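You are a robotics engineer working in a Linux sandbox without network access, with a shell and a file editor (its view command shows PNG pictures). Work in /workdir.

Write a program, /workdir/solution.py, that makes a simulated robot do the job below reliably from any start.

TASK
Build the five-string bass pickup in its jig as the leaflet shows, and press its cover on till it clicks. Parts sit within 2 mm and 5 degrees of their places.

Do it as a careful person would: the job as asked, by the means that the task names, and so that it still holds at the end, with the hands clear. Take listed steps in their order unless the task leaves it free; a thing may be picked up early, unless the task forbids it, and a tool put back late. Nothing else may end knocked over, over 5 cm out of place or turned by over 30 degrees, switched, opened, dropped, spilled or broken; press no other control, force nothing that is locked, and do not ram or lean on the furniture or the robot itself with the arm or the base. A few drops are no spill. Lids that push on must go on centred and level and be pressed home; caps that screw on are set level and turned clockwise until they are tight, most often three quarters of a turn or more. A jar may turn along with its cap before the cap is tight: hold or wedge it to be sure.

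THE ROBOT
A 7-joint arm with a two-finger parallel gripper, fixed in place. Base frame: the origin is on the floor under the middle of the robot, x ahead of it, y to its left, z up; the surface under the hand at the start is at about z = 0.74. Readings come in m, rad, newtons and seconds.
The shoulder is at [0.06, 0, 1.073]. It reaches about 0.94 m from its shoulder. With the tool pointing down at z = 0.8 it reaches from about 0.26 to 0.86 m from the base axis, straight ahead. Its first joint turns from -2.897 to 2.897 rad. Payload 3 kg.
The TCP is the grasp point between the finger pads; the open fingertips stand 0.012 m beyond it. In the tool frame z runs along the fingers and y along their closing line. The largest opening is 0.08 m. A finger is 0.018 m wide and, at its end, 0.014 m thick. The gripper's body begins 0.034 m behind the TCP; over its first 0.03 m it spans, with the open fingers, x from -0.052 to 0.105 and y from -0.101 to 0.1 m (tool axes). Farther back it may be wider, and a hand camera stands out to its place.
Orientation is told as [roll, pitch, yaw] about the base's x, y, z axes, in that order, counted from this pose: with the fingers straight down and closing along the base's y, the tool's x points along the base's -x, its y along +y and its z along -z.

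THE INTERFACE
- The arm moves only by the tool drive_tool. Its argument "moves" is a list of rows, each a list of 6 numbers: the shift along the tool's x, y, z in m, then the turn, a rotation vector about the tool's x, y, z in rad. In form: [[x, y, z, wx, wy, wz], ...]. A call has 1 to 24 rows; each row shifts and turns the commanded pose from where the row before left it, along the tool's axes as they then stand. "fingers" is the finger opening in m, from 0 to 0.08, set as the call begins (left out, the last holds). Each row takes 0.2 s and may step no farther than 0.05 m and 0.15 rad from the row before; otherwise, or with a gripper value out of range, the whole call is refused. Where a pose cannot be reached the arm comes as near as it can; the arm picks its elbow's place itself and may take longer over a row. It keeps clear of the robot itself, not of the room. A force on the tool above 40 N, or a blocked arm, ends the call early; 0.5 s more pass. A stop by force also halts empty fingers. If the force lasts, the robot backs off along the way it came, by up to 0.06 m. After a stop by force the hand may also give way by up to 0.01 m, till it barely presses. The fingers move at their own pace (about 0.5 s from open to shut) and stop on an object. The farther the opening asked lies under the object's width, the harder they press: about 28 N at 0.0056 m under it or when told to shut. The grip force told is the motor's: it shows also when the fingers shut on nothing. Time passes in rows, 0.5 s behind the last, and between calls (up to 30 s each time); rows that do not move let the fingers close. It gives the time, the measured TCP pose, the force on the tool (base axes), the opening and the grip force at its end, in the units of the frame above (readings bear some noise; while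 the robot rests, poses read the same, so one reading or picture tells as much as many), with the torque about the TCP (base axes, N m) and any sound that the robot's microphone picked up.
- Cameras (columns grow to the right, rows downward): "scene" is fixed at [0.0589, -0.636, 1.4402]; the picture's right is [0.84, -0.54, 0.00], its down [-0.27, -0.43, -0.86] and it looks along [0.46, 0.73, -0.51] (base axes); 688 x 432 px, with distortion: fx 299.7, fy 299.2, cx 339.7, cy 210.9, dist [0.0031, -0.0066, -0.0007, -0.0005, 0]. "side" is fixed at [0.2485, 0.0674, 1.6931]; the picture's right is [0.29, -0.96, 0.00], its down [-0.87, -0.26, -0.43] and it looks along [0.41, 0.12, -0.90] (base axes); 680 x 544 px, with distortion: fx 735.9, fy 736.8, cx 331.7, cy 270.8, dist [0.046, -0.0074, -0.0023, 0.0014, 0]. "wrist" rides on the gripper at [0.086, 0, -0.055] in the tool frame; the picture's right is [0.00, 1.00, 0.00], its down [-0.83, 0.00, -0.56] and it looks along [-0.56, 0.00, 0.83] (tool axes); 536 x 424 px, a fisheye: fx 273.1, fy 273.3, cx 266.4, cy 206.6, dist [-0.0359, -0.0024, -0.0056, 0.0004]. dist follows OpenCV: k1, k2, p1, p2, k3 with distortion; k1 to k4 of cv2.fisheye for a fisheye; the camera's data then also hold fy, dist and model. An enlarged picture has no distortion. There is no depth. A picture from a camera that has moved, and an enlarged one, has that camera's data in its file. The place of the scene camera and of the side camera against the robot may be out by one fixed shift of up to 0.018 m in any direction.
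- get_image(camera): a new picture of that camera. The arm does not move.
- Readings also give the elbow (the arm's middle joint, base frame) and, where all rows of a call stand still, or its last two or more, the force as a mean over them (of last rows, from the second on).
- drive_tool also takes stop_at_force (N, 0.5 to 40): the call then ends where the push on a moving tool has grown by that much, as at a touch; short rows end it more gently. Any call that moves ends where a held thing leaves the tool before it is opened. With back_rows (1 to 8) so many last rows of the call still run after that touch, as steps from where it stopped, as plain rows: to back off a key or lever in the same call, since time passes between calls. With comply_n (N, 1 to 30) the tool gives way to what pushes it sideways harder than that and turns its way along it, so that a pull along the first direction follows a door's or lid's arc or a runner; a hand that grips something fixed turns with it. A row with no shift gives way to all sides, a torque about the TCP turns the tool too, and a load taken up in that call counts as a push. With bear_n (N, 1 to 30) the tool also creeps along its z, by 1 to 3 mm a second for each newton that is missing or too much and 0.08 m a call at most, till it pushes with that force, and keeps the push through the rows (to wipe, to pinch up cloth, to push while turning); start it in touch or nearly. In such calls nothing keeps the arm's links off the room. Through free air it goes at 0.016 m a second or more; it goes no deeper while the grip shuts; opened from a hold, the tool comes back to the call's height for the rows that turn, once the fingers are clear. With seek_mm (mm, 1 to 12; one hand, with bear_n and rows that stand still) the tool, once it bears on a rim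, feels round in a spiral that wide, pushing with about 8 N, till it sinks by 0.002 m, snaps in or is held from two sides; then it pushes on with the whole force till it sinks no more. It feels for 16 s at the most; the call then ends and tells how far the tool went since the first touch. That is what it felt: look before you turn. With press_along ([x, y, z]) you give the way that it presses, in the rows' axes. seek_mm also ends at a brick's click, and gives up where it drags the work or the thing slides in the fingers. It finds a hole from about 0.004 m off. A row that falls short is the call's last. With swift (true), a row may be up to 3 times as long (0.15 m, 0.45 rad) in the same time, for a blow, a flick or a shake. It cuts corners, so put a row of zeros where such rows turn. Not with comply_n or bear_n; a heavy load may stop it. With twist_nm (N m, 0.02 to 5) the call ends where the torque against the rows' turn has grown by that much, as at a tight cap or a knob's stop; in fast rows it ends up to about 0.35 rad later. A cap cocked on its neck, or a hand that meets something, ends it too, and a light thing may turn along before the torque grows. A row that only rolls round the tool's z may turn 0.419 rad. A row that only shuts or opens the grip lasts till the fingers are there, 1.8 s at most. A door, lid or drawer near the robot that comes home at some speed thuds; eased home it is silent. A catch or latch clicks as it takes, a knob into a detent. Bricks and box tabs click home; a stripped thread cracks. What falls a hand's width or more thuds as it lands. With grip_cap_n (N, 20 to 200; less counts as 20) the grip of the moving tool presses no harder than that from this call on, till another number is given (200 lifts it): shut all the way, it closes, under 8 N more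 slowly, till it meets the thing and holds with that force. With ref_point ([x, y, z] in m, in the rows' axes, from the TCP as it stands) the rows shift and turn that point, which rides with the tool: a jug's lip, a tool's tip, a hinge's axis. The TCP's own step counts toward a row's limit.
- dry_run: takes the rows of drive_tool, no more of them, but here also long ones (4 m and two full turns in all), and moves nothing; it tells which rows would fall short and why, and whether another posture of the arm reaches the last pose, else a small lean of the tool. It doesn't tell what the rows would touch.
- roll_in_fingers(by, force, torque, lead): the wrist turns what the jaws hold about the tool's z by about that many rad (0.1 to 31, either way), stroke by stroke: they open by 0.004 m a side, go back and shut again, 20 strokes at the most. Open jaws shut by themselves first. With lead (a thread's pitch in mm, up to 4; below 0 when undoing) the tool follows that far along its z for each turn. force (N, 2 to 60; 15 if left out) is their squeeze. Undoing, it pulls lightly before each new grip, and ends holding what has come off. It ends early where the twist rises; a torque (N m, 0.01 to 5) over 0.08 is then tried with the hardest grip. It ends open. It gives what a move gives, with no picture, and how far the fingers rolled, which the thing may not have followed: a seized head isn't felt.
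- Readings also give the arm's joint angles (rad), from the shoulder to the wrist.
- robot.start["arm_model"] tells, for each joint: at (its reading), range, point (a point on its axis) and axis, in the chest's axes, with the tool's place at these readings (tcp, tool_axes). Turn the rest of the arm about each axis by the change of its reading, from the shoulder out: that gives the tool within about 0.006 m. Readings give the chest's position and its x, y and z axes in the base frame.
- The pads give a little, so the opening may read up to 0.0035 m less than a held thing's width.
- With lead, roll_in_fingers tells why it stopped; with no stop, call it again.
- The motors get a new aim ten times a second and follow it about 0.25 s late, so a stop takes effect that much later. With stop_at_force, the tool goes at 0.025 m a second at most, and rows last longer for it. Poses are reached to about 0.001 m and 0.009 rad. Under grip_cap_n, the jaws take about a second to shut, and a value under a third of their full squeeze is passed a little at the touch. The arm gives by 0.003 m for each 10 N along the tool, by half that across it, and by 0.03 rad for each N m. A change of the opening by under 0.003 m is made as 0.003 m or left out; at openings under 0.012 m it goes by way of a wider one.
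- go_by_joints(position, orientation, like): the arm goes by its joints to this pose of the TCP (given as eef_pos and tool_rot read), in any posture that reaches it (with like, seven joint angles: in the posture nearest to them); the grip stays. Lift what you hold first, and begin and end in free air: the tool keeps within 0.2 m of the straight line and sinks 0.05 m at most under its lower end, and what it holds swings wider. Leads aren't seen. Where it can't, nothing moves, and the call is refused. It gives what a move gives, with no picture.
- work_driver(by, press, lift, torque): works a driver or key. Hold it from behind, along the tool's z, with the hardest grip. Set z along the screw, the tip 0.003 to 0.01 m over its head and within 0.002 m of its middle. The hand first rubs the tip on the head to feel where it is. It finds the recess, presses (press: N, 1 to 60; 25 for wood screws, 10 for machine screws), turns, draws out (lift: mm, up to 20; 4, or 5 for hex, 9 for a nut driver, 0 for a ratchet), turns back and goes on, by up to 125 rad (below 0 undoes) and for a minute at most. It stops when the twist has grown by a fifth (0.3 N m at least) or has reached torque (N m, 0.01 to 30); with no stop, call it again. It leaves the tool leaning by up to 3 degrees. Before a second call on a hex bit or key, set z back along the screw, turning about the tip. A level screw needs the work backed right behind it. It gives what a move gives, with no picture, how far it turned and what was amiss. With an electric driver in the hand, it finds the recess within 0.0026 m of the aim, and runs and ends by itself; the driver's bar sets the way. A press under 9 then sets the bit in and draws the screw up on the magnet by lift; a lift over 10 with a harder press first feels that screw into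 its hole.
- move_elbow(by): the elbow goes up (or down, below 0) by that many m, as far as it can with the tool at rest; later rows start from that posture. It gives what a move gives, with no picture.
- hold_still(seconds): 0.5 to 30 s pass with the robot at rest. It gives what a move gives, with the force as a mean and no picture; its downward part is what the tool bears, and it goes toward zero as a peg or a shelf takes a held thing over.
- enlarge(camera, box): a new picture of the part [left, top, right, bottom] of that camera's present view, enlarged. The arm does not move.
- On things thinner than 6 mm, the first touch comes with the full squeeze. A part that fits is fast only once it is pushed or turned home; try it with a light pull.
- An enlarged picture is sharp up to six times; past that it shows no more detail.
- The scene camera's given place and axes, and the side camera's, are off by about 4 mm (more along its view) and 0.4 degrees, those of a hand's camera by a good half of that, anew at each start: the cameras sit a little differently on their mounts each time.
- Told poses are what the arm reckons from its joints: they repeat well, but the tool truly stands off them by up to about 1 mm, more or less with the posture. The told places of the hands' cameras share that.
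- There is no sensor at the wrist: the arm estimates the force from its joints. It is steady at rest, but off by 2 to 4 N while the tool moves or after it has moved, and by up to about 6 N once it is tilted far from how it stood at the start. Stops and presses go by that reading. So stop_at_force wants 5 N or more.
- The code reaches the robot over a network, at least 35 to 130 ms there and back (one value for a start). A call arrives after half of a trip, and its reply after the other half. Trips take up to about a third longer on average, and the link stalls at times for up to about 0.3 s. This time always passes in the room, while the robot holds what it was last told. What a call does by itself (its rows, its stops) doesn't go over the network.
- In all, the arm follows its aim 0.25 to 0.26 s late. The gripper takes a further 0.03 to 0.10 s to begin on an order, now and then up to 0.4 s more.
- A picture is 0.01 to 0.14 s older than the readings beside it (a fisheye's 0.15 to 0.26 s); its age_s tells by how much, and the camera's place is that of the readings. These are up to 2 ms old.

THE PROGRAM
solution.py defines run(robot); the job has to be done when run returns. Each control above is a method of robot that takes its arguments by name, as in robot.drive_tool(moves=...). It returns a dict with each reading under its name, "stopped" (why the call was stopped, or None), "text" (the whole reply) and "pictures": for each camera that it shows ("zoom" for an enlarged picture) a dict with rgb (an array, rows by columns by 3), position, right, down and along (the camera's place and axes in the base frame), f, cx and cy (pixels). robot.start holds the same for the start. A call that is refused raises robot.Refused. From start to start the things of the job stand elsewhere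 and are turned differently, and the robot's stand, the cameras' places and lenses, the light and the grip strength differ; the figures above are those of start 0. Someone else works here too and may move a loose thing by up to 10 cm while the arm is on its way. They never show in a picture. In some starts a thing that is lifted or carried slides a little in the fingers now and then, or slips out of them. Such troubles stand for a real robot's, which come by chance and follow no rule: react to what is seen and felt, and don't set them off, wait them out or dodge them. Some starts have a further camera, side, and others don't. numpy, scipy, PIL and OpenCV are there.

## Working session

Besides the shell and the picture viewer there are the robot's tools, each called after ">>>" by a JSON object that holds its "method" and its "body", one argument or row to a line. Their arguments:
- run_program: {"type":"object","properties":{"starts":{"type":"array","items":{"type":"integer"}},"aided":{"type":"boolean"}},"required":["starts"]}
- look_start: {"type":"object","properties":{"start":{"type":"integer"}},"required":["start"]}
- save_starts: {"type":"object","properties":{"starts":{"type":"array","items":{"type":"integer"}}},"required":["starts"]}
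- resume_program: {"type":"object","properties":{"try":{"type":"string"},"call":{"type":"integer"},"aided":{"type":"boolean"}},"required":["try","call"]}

Start 0 reads:
clock: 0.0
eef_pos: [0.2672, 0.414, 1.017]
tool_rot: [0.0, 0.0, 0.0]
wrist_force: [0.0, 0.0, 0.0]
ft_torque: [0.0, 0.0, 0.0]
gripper_width: 0.08
finger_force: 0.1
joint angles: [1.096, -0.183, 0.01, 2.428, 0.002, 0.899, 1.105]
elbow: [0.07, 0.0209, 1.3989]
chest position: [0.0001, 0.0, 1.073]
chest axes: [[1.0, 0.0004, 0.0], [-0.0004, 1.0, 0.0], [0.0, 0.0, 1.0]]
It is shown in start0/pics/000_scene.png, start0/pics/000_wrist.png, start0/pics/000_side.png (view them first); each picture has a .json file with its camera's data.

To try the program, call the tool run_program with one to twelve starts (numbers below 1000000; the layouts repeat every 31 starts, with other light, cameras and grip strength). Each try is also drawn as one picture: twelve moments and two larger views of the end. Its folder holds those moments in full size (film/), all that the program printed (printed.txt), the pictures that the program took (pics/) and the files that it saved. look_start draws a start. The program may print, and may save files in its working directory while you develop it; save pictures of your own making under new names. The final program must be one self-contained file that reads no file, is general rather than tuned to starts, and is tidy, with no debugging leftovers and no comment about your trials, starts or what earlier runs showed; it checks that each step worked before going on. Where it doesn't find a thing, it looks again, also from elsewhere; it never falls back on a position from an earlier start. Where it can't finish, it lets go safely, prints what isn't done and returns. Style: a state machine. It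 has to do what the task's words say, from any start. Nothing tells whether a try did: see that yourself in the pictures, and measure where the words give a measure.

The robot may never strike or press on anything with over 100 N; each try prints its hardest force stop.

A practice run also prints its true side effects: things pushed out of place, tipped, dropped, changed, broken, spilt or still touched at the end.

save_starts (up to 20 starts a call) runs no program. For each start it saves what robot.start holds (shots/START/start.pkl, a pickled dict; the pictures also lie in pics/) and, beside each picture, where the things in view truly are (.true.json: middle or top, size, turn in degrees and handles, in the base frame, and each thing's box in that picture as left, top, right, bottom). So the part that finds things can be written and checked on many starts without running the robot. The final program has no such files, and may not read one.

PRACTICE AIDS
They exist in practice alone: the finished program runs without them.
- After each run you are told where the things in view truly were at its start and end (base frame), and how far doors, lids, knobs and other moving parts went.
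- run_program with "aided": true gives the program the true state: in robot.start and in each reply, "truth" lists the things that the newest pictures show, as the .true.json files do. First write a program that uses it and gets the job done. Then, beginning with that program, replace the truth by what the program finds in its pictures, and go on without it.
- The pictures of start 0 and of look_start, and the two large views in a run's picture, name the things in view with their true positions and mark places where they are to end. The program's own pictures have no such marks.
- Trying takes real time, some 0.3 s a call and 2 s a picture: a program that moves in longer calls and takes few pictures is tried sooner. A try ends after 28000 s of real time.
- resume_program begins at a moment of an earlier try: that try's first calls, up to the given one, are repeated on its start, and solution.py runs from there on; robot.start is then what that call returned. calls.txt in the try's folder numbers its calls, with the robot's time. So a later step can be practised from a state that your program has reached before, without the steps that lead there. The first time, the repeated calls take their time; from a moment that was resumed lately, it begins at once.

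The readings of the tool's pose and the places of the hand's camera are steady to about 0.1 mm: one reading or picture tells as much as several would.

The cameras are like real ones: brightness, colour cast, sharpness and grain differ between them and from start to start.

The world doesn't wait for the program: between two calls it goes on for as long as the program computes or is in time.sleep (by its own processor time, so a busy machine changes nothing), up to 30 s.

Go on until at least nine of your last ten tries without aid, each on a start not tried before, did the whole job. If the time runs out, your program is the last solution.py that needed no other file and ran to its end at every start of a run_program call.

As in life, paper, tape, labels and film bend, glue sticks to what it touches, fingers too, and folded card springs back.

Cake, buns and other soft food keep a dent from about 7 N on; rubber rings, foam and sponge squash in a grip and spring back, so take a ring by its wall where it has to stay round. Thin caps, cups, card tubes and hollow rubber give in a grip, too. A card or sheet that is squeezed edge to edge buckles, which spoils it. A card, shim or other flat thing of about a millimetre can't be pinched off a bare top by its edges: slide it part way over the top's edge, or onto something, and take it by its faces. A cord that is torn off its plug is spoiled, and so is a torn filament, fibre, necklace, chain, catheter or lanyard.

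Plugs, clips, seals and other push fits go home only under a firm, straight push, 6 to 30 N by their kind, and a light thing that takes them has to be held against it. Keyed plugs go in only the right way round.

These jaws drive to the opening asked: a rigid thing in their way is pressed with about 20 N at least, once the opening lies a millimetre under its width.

```bash
cd /workdir; ls -laR . | head -50; cat start0/pics/*.json; nproc; free -g; python3 -c "import cv2, scipy, numpy; print(cv2.__version__, scipy.__version__, numpy.__version__)"
```

```text
.:
total 16
drwxr-xr-x  4 agent agent 4096 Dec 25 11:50 .
drwxr-xr-x 22 root  root  4096 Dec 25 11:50 ..
drwxr-xr-x  2 agent agent 4096 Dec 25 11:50 pics
drwxr-xr-x  3 agent agent 4096 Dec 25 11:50 start0

./pics:
total 8
drwxr-xr-x 2 agent agent 4096 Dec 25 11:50 .
drwxr-xr-x 4 agent agent 4096 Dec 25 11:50 ..

./start0:
total 12
drwxr-xr-x 3 agent agent 4096 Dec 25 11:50 .
drwxr-xr-x 4 agent agent 4096 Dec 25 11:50 ..
drwxr-xr-x 2 agent agent 4096 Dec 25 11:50 pics

./start0/pics:
total 1272
drwxr-xr-x 2 agent agent   4096 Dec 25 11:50 .
drwxr-xr-x 3 agent agent   4096 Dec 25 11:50 ..
-rw-r--r-- 1 agent agent    278 Jan  1  1970 000_scene.json
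-rw-r--r-- 1 agent agent 437117 Jan  1  1970 000_scene.png
-rw-r--r-- 1 agent agent    275 Jan  1  1970 000_side.json
-rw-r--r-- 1 agent agent 510968 Jan  1  1970 000_side.png
-rw-r--r-- 1 agent agent    273 Jan  1  1970 000_wrist.json
-rw-r--r-- 1 agent agent 331769 Jan  1  1970 000_wrist.png
{"position": [0.0589, -0.636, 1.4402], "right": [0.8436, -0.5369, 0.0], "down": [-0.2715, -0.4266, -0.8627], "along": [0.4632, 0.7279, -0.5056], "f": 299.7, "cx": 339.7, "cy": 210.9, "fy": 299.2, "dist": [0.0031, -0.0066, -0.0007, -0.0005, 0], "model": "radial", "age_s": 0.117}{"position": [0.2485, 0.0674, 1.6931], "right": [0.2851, -0.9585, 0.0], "down": [-0.8651, -0.2573, -0.4307], "along": [0.4128, 0.1228, -0.9025], "f": 735.9, "cx": 331.7, "cy": 270.8, "fy": 736.8, "dist": [0.046, -0.0074, -0.0023, 0.0014, 0], "model": "radial", "age_s": 0.14}{"position": [0.1817, 0.4141, 1.0715], "right": [-0.0011, 1.0, -0.0002], "down": [0.8263, 0.001, 0.5633], "along": [0.5633, 0.0005, -0.8263], "f": 273.1, "cx": 266.4, "cy": 206.6, "fy": 273.3, "dist": [-0.0359, -0.0024, -0.0056, 0.0004], "model": "fisheye", "age_s": 0.172}2
               total        used        free      shared  buff/cache   available
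Mem:               3           0           3           0           0           3
Swap:              0           0           0
4.12.0 1.16.1 2.3.5
```

View /workdir/start0/pics/000_scene.png

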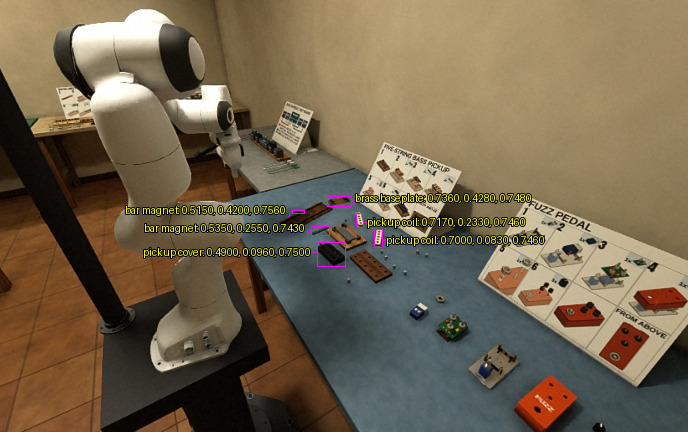

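View /workdir/start0/pics/000_wrist.png

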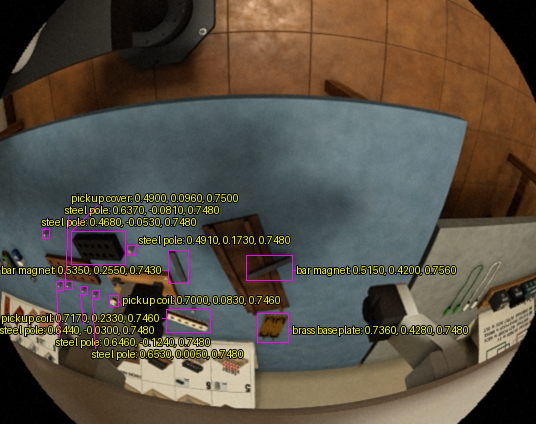

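View /workdir/start0/pics/000_side.png

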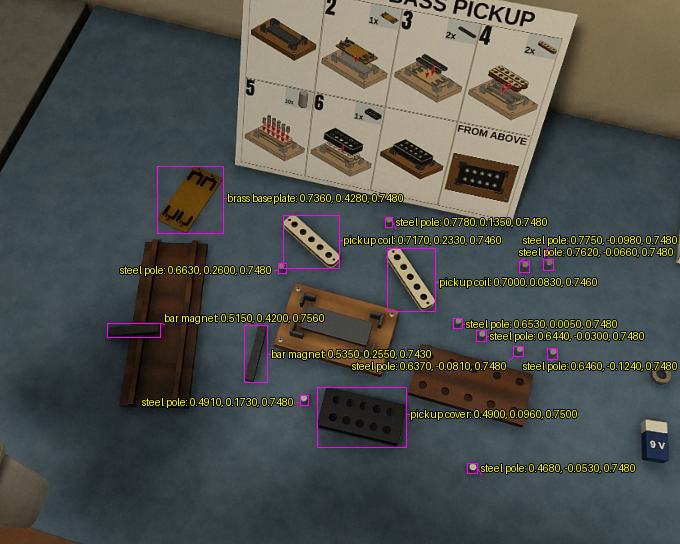

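>>> {"method": "save_starts", "body": {
  "starts": [0,1,2,3,4,5,6,7,8,9,10,11,12,13,14,15,16,17,18,19]
}}

```text
shots/0: start.pkl, pics/000_scene.true.json, pics/000_wrist.true.json, pics/000_side.true.json
shots/1: start.pkl, pics/000_scene.true.json, pics/000_wrist.true.json, pics/000_side.true.json
shots/2: start.pkl, pics/000_scene.true.json, pics/000_wrist.true.json, pics/000_side.true.json
shots/3: start.pkl, pics/000_scene.true.json, pics/000_wrist.true.json, pics/000_side.true.json
shots/4: start.pkl, pics/000_scene.true.json, pics/000_wrist.true.json, pics/000_side.true.json
shots/5: start.pkl, pics/000_scene.true.json, pics/000_wrist.true.json, pics/000_side.true.json
shots/6: start.pkl, pics/000_scene.true.json, pics/000_wrist.true.json, pics/000_side.true.json
shots/7: start.pkl, pics/000_scene.true.json, pics/000_wrist.true.json, pics/000_side.true.json
shots/8: start.pkl, pics/000_scene.true.json, pics/000_wrist.true.json, pics/000_side.true.json
shots/9: start.pkl, pics/000_scene.true.json, pics/000_wrist.true.json, pics/000_side.true.json
shots/10: start.pkl, pics/000_scene.true.json, pics/000_wrist.true.json, pics/000_side.true.json
shots/11: start.pkl, pics/000_scene.true.json, pics/000_wrist.true.json, pics/000_side.true.json
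shots/12: start.pkl, pics/000_scene.true.json, pics/000_wrist.true.json, pics/000_side.true.json
shots/13: start.pkl, pics/000_scene.true.json, pics/000_wrist.true.json, pics/000_side.true.json
shots/14: start.pkl, pics/000_scene.true.json, pics/000_wrist.true.json, pics/000_side.true.json
shots/15: start.pkl, pics/000_scene.true.json, pics/000_wrist.true.json, pics/000_side.true.json
shots/16: start.pkl, pics/000_scene.true.json, pics/000_wrist.true.json, pics/000_side.true.json
shots/17: start.pkl, pics/000_scene.true.json, pics/000_wrist.true.json, pics/000_side.true.json
shots/18: start.pkl, pics/000_scene.true.json, pics/000_wrist.true.json, pics/000_side.true.json
shots/19: start.pkl, pics/000_scene.true.json, pics/000_wrist.true.json, pics/000_side.true.json
```

>>> {"method": "look_start", "body": {
  "start": 1
}}

```text
clock: 0.0
eef_pos: [0.264, 0.3414, 1.0143]
tool_rot: [0.002, 0.0, -0.002]
wrist_force: [0.0, 0.0, 0.0]
ft_torque: [0.0, 0.0, 0.0]
gripper_width: 0.0801
finger_force: 0.0
joint angles: [0.983, -0.384, 0.049, 2.63, 0.024, 0.894, 1.016]
elbow: [0.0331, -0.0328, 1.3969]
chest position: [0.0001, 0.0002, 1.0732]
chest axes: [[1.0, 0.0, 0.0], [0.0, 1.0, 0.0], [0.0, 0.0, 1.0]]
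pictures: runs/002_start1/pics/000_scene.png, runs/002_start1/pics/000_wrist.png, runs/002_start1/pics/000_side.png
```

>>> {"method": "save_starts", "body": {
  "starts": [20,21,22,23,24,25,26,27,28,29,30]
}}

```text
shots/20: start.pkl, pics/000_scene.true.json, pics/000_wrist.true.json, pics/000_side.true.json
shots/21: start.pkl, pics/000_scene.true.json, pics/000_wrist.true.json, pics/000_side.true.json
shots/22: start.pkl, pics/000_scene.true.json, pics/000_wrist.true.json, pics/000_side.true.json
shots/23: start.pkl, pics/000_scene.true.json, pics/000_wrist.true.json, pics/000_side.true.json
shots/24: start.pkl, pics/000_scene.true.json, pics/000_wrist.true.json, pics/000_side.true.json
shots/25: start.pkl, pics/000_scene.true.json, pics/000_wrist.true.json, pics/000_side.true.json
shots/26: start.pkl, pics/000_scene.true.json, pics/000_wrist.true.json, pics/000_side.true.json
shots/27: start.pkl, pics/000_scene.true.json, pics/000_wrist.true.json, pics/000_side.true.json
shots/28: start.pkl, pics/000_scene.true.json, pics/000_wrist.true.json, pics/000_side.true.json
shots/29: start.pkl, pics/000_scene.true.json, pics/000_wrist.true.json, pics/000_side.true.json
shots/30: start.pkl, pics/000_scene.true.json, pics/000_wrist.true.json, pics/000_side.true.json
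```

```bash
cd /workdir; ls shots/0 shots/0/pics; cat shots/0/pics/000_side.true.json; python3 -c "
import pickle
d=pickle.load(open('shots/0/start.pkl','rb'))
for k,v in d.items():
    if k=='pictures':
        for c,p in v.items(): print(c,{a:(b if a!='rgb' else b.shape) for a,b in p.items()})
    else: print(k,v)
"
```

```text
shots/0:
pics
start.pkl

shots/0/pics:
000_scene.json
000_scene.png
000_scene.true.json
000_side.json
000_side.png
000_side.true.json
000_wrist.json
000_wrist.png
000_wrist.true.json
{"time_s": 0.0, "things": [{"name": "brass baseplate", "centre": [0.736, 0.428, 0.748], "size": [0.105, 0.051, 0.016], "yaw": -11.0, "tilt": 0, "foot_top_z": [0.74, 0.756], "box": [157, 166, 223, 233]}, {"name": "bar magnet", "centre": [0.535, 0.255, 0.743], "size": [0.078, 0.012, 0.006], "yaw": 5.0, "tilt": 0, "foot_top_z": [0.74, 0.746], "box": [244, 325, 267, 382]}, {"name": "pickup coil", "centre": [0.7, 0.083, 0.746], "size": [0.1, 0.022, 0.012], "yaw": 46.0, "tilt": 0, "foot_top_z": [0.74, 0.752], "box": [387, 248, 435, 311]}, {"name": "bar magnet", "centre": [0.515, 0.42, 0.756], "size": [0.078, 0.012, 0.006], "yaw": 104.0, "tilt": 20, "foot_top_z": [0.74, 0.772], "box": [107, 323, 160, 337]}, {"name": "pickup coil", "centre": [0.717, 0.233, 0.746], "size": [0.1, 0.022, 0.012], "yaw": -118.0, "tilt": 0, "foot_top_z": [0.74, 0.752], "box": [283, 215, 339, 268]}, {"name": "steel pole", "centre": [0.644, -0.03, 0.748], "size": [0.01, 0.01, 0.017], "yaw": -106.0, "tilt": 0, "foot_top_z": [0.74, 0.757], "box": [476, 330, 486, 341]}, {"name": "steel pole", "centre": [0.491, 0.173, 0.748], "size": [0.01, 0.01, 0.017], "yaw": 35.0, "tilt": 0, "foot_top_z": [0.74, 0.757], "box": [300, 395, 308, 405]}, {"name": "steel pole", "centre": [0.663, 0.26, 0.748], "size": [0.01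, 0.01, 0.017], "yaw": 84.0, "tilt": 0, "foot_top_z": [0.74, 0.757], "box": [278, 263, 286, 273]}, {"name": "steel pole", "centre": [0.778, 0.135, 0.748], "size": [0.01, 0.01, 0.017], "yaw": 90.0, "tilt": 0, "foot_top_z": [0.74, 0.757], "box": [385, 217, 392, 227]}, {"name": "steel pole", "centre": [0.762, -0.066, 0.748], "size": [0.01, 0.01, 0.017], "yaw": 155.0, "tilt": 0, "foot_top_z": [0.74, 0.757], "box": [519, 261, 529, 272]}, {"name": "steel pole", "centre": [0.646, -0.124, 0.748], "size": [0.01, 0.01, 0.017], "yaw": 119.0, "tilt": 0, "foot_top_z": [0.74, 0.757], "box": [547, 348, 557, 359]}, {"name": "steel pole", "centre": [0.775, -0.098, 0.748], "size": [0.01, 0.01, 0.017], "yaw": 48.0, "tilt": 0, "foot_top_z": [0.74, 0.757], "box": [543, 259, 553, 270]}, {"name": "steel pole", "centre": [0.653, 0.005, 0.748], "size": [0.01, 0.01, 0.017], "yaw": 134.0, "tilt": 0, "foot_top_z": [0.74, 0.757], "box": [453, 318, 462, 328]}, {"name": "steel pole", "centre": [0.468, -0.053, 0.748], "size": [0.01, 0.01, 0.017], "yaw": -169.0, "tilt": 0, "foot_top_z": [0.74, 0.757], "box": [467, 463, 477, 473]}, {"name": "steel pole", "centre": [0.637, -0.081, 0.748], "size": [0.01, 0.01, 0.017], "yaw": -170.0, "tilt": 0, "foot_top_z": [0.74, 0.757], "box": [513, 346, 523, 356]}, {"name": "pickup cover", "centre": [0.49, 0.096, 0.75], "size": [0.105, 0.051, 0.021], "yaw": -87.0, "tilt": 0, "foot_top_z": [0.74, 0.761], "box": [317, 387, 406, 447]}]}stopped None
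text clock: 0.0
eef_pos: [0.2672, 0.414, 1.017]
tool_rot: [0.0, 0.0, 0.0]
wrist_force: [0.0, 0.0, 0.0]
ft_torque: [0.0, 0.0, 0.0]
gripper_width: 0.08
finger_force: 0.1
joint angles: [1.096, -0.183, 0.01, 2.428, 0.002, 0.899, 1.105]
elbow: [0.07, 0.0209, 1.3989]
chest position: [0.0001, 0.0, 1.073]
chest axes: [[1.0, 0.0004, 0.0], [-0.0004, 1.0, 0.0], [0.0, 0.0, 1.0]]
clock 0.0
eef_pos [0.2672, 0.414, 1.017]
tool_rot [0.0, 0.0, 0.0]
wrist_force [0.0, 0.0, 0.0]
ft_torque [0.0, 0.0, 0.0]
gripper_width 0.08
finger_force 0.1
joint angles [1.096, -0.183, 0.01, 2.428, 0.002, 0.899, 1.105]
elbow [0.07, 0.0209, 1.3989]
chest position [0.0001, 0.0, 1.073]
chest axes [[1.0, 0.0004, 0.0], [-0.0004, 1.0, 0.0], [0.0, 0.0, 1.0]]
scene {'position': array([ 0.0589, -0.636 ,  1.4402]), 'right': array([ 0.8436, -0.5369,  0.    ]), 'down': array([-0.2715, -0.4266, -0.8627]), 'along': array([ 0.4632,  0.7279, -0.5056]), 'f': 299.7, 'cx': 339.7, 'cy': 210.9, 'fy': 299.2, 'dist': array([ 0.0031, -0.0066, -0.0007, -0.0005,  0.    ]), 'model': 'radial', 'age_s': 0.117, 'rgb': (432, 688, 3)}
wrist {'position': array([0.1817, 0.4141, 1.0715]), 'right': array([-1.1e-03,  1.0e+00, -2.0e-04]), 'down': array([0.8263, 0.001 , 0.5633]), 'along': array([ 5.633e-01,  5.000e-04, -8.263e-01]), 'f': 273.1, 'cx': 266.4, 'cy': 206.6, 'fy': 273.3, 'dist': array([-0.0359, -0.0024, -0.0056,  0.0004]), 'model': 'fisheye', 'age_s': 0.172, 'rgb': (424, 536, 3)}
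side {'position': array([0.2485, 0.0674, 1.6931]), 'right': array([ 0.2851, -0.9585,  0.    ]), 'down': array([-0.8651, -0.2573, -0.4307]), 'along': array([ 0.4128,  0.1228, -0.9025]), 'f': 735.9, 'cx': 331.7, 'cy': 270.8, 'fy': 736.8, 'dist': array([ 0.046 , -0.0074, -0.0023,  0.0014,  0.    ]), 'model': 'radial', 'age_s': 0.14, 'rgb': (544, 680, 3)}
arm_model {'at': [1.09624, -0.18396, 0.00995, 2.4274, 0.00227, 0.89832, 1.10462], 'range': [[-2.86234, 2.86234], [-1.72788, 1.72788], [-2.86234, 2.86234], [0.10472, 3.03687], [-2.86234, 2.86234], [-0.57596, 3.12414], [-3.64774, 2.07694]], 'point': [[0.06, 0.0, 0.0], [0.06, 0.0, 0.0], [0.0336, -0.0514, 0.3107], [0.0699, 0.0211, 0.3258], [0.2279, 0.3354, 0.151], [0.2279, 0.3354, 0.151], [0.2675, 0.414, 0.044]], 'axis': [[0.0, 0.0, 1.0], [-0.8895, 0.457, 0.0], [-0.0836, -0.1627, 0.9831], [-0.8939, 0.4483, -0.0018], [0.3517, 0.6987, -0.6231], [-0.8933, 0.4495, -0.0001], [0.0, -0.0001, -1.0]], 'slides': [False, False, False, False, False, False, False], 'tcp': [0.2675, 0.414, -0.056], 'tool_axes': [[-1.0, 0.0, 0.0], [0.0, 1.0, -0.0001], [0.0, -0.0001, -1.0]]}
```

View /workdir/runs/002_start1/pics/000_side.png

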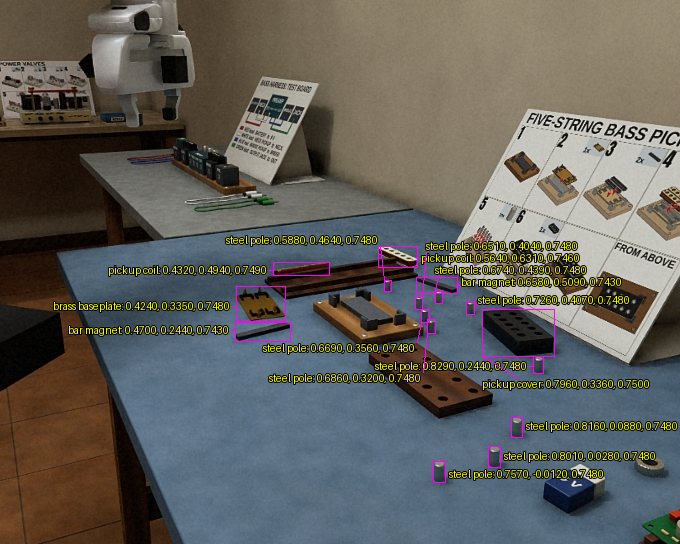

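```bash
cd /workdir; mkdir -p v; cat > sheet.py <<'E'
import pickle,sys,numpy as np,cv2
def load(s): return pickle.load(open(f'shots/{s}/start.pkl','rb'))
for cam in ['side','wrist','scene']:
  for part in range(3):
    ims=[]
    for s in range(part*12,min(31,part*12+12)):
        d=load(s); p=d.get(cam) or d.get('pictures',{}).get(cam)
        import os
        f=f'shots/{s}/pics/000_{cam}.png'
        im=cv2.imread(f) if os.path.exists(f) else np.zeros((400,500,3),np.uint8)
        im=cv2.resize(im,(500,400)); cv2.putText(im,str(s),(5,25),0,1,(0,255,255),2); ims.append(im)
    while len(ims)<12: ims.append(np.zeros((400,500,3),np.uint8))
    cv2.imwrite(f'v/sheet_{cam}{part}.png',np.vstack([np.hstack(ims[i*4:i*4+4]) for i in range(3)]))
E
python3 sheet.py; python3 -c "
import pickle
d=pickle.load(open('shots/0/start.pkl','rb')); print(d.keys()); print(type(d['pictures']))
for s in range(31):
    d=pickle.load(open(f'shots/{s}/start.pkl','rb'))
    w=d['pictures']['wrist']
    print(s,d['eef_pos'],w['rgb'].shape,w['f'],w['model'],w['dist'],d['pictures']['scene']['position'],d['pictures']['scene']['rgb'].shape, d['pictures'].get('side',{}).get('position'))
"
```

```text
dict_keys(['stopped', 'text', 'clock', 'eef_pos', 'tool_rot', 'wrist_force', 'ft_torque', 'gripper_width', 'finger_force', 'joint angles', 'elbow', 'chest position', 'chest axes', 'pictures', 'arm_model'])
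<class 'dict'>
0 [0.2672, 0.414, 1.017] (424, 536, 3) 273.1 fisheye [-0.0359 -0.0024 -0.0056  0.0004] [ 0.0589 -0.636   1.4402] (432, 688, 3) [0.2485 0.0674 1.6931]
1 [0.264, 0.3414, 1.0143] (424, 536, 3) 273.1 fisheye [-0.0359 -0.0024 -0.0056  0.0004] [ 0.2225 -0.6354  1.4377] (432, 688, 3) [ 0.8425 -0.555   1.1248]
2 [0.429, 0.2261, 1.0741] (424, 536, 3) 273.1 fisheye [-0.0359 -0.0024 -0.0056  0.0004] [0.0561 0.4952 1.4324] (432, 688, 3) [ 0.3312 -0.2186  1.1956]
3 [0.47, -0.0438, 1.0234] (424, 536, 3) 273.1 fisheye [-0.0359 -0.0024 -0.0056  0.0004] [0.2277 0.6409 1.2749] (432, 688, 3) [-0.3616  0.363   1.1165]
4 [0.2325, 0.4395, 0.9935] (424, 536, 3) 273.1 fisheye [-0.0359 -0.0024 -0.0056  0.0004] [ 0.3904 -0.4875  1.4389] (432, 688, 3) [ 0.7766 -0.4945  1.1196]
5 [0.2585, 0.3929, 1.0571] (424, 536, 3) 273.1 fisheye [-0.0359 -0.0024 -0.0056  0.0004] [0.3984 0.6371 1.2759] (432, 688, 3) [ 0.9826 -0.5071  1.1573]
6 [0.527, -0.091, 1.0307] (424, 536, 3) 273.1 fisheye [-0.0359 -0.0024 -0.0056  0.0004] [ 0.0497 -0.635   1.2779] (432, 688, 3) [-0.0452 -0.4493  1.2391]
7 [0.2348, -0.3332, 1.0626] (424, 536, 3) 273.1 fisheye [-0.0359 -0.0024 -0.0056  0.0004] [0.0594 0.6373 1.279 ] (432, 688, 3) [ 0.1267 -0.9916  1.1634]
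8 [0.1333, 0.4244, 1.0798] (424, 536, 3) 273.1 fisheye [-0.0359 -0.0024 -0.0056  0.0004] [ 0.217  -0.6358  1.4374] (432, 688, 3) [0.1854 0.2999 1.6607]
9 [0.3662, 0.4233, 1.0707] (424, 536, 3) 273.1 fisheye [-0.0359 -0.0024 -0.0056  0.0004] [ 0.4048 -0.6316  1.2867] (432, 688, 3) [ 0.9264 -0.2321  1.1188]
10 [-0.0486, 0.4079, 1.0288] (424, 536, 3) 273.1 fisheye [-0.0359 -0.0024 -0.0056  0.0004] [ 0.405  -0.4863  1.4375] (432, 688, 3) [0.9835 0.1574 1.0597]
11 [0.3518, 0.4018, 1.0891] (424, 536, 3) 273.1 fisheye [-0.0359 -0.0024 -0.0056  0.0004] [ 0.3925 -0.6329  1.2854] (432, 688, 3) [-0.2077  0.76    1.1326]
12 [0.4023, -0.0256, 1.0426] (424, 536, 3) 273.1 fisheye [-0.0359 -0.0024 -0.0056  0.0004] [0.2293 0.6421 1.2752] (432, 688, 3) [ 0.8063 -0.0707  1.5632]
13 [0.4612, 0.3149, 1.0378] (424, 536, 3) 273.1 fisheye [-0.0359 -0.0024 -0.0056  0.0004] [0.0516 0.6418 1.4327] (432, 688, 3) [ 0.2897 -0.1712  1.3755]
14 [0.0337, 0.5142, 0.987] (424, 536, 3) 273.1 fisheye [-0.0359 -0.0024 -0.0056  0.0004] [0.2181 0.6482 1.4309] (432, 688, 3) [0.8879 0.1994 1.5693]
15 [0.399, 0.0951, 1.071] (424, 536, 3) 273.1 fisheye [-0.0359 -0.0024 -0.0056  0.0004] [0.2247 0.4956 1.4319] (432, 688, 3) [-0.4735  0.5725  1.1302]
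16 [0.1624, 0.4725, 1.0918] (424, 536, 3) 273.1 fisheye [-0.0359 -0.0024 -0.0056  0.0004] [0.3929 0.507  1.4335] (432, 688, 3) [-0.1777 -0.0335  1.3736]
17 [0.4195, 0.292, 1.0532] (424, 536, 3) 273.1 fisheye [-0.0359 -0.0024 -0.0056  0.0004] [ 0.3927 -0.6381  1.4368] (432, 688, 3) [0.7786 0.3011 1.5749]
18 [0.3273, 0.4538, 1.0584] (424, 536, 3) 273.1 fisheye [-0.0359 -0.0024 -0.0056  0.0004] [0.0539 0.6398 1.2742] (432, 688, 3) [0.2641 0.6261 1.7433]
19 [0.2314, -0.4094, 1.0338] (424, 536, 3) 273.1 fisheye [-0.0359 -0.0024 -0.0056  0.0004] [0.0579 0.4837 1.2836] (432, 688, 3) [ 0.1973 -0.0137  1.7488]
20 [0.1407, 0.3641, 0.9889] (424, 536, 3) 273.1 fisheye [-0.0359 -0.0024 -0.0056  0.0004] [0.3962 0.4971 1.4314] (432, 688, 3) [ 0.4287 -0.3824  1.229 ]
21 [0.3764, -0.1768, 1.0477] (424, 536, 3) 273.1 fisheye [-0.0359 -0.0024 -0.0056  0.0004] [ 0.0649 -0.5014  1.2779] (432, 688, 3) [ 0.3586 -0.9803  1.3335]
22 [0.4285, 0.22, 1.0399] (424, 536, 3) 273.1 fisheye [-0.0359 -0.0024 -0.0056  0.0004] [ 0.0519 -0.4816  1.4445] (432, 688, 3) [0.0938 0.3853 1.5923]
23 [0.4701, -0.112, 1.0011] (424, 536, 3) 273.1 fisheye [-0.0359 -0.0024 -0.0056  0.0004] [ 0.0514 -0.481   1.2873] (432, 688, 3) [ 0.78   -0.4848  1.1047]
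24 [0.4535, -0.0327, 1.083] (424, 536, 3) 273.1 fisheye [-0.0359 -0.0024 -0.0056  0.0004] [0.0676 0.498  1.2824] (432, 688, 3) [0.4049 1.0201 1.1363]
25 [0.3404, -0.4246, 1.0175] (424, 536, 3) 273.1 fisheye [-0.0359 -0.0024 -0.0056  0.0004] [0.2316 0.4873 1.4414] (432, 688, 3) [0.0661 0.343  1.3584]
26 [0.1572, 0.4024, 1.0708] (424, 536, 3) 273.1 fisheye [-0.0359 -0.0024 -0.0056  0.0004] [ 0.2155 -0.6341  1.4401] (432, 688, 3) [ 0.5751 -0.1289  1.5885]
27 [0.4371, -0.2106, 1.0152] (424, 536, 3) 273.1 fisheye [-0.0359 -0.0024 -0.0056  0.0004] [0.067  0.6435 1.2837] (432, 688, 3) [ 0.0174 -0.6667  1.4259]
28 [0.3557, 0.4327, 1.0363] (424, 536, 3) 273.1 fisheye [-0.0359 -0.0024 -0.0056  0.0004] [ 0.2206 -0.4852  1.4377] (432, 688, 3) [0.5939 0.6188 1.6829]
29 [0.2136, 0.4651, 1.0258] (424, 536, 3) 273.1 fisheye [-0.0359 -0.0024 -0.0056  0.0004] [0.3986 0.6431 1.4321] (432, 688, 3) [-0.4504  0.1595  1.4023]
30 [0.1089, 0.4345, 1.0377] (424, 536, 3) 273.1 fisheye [-0.0359 -0.0024 -0.0056  0.0004] [0.0463 0.6479 1.4312] (432, 688, 3) [0.7289 0.3723 1.5883]
```

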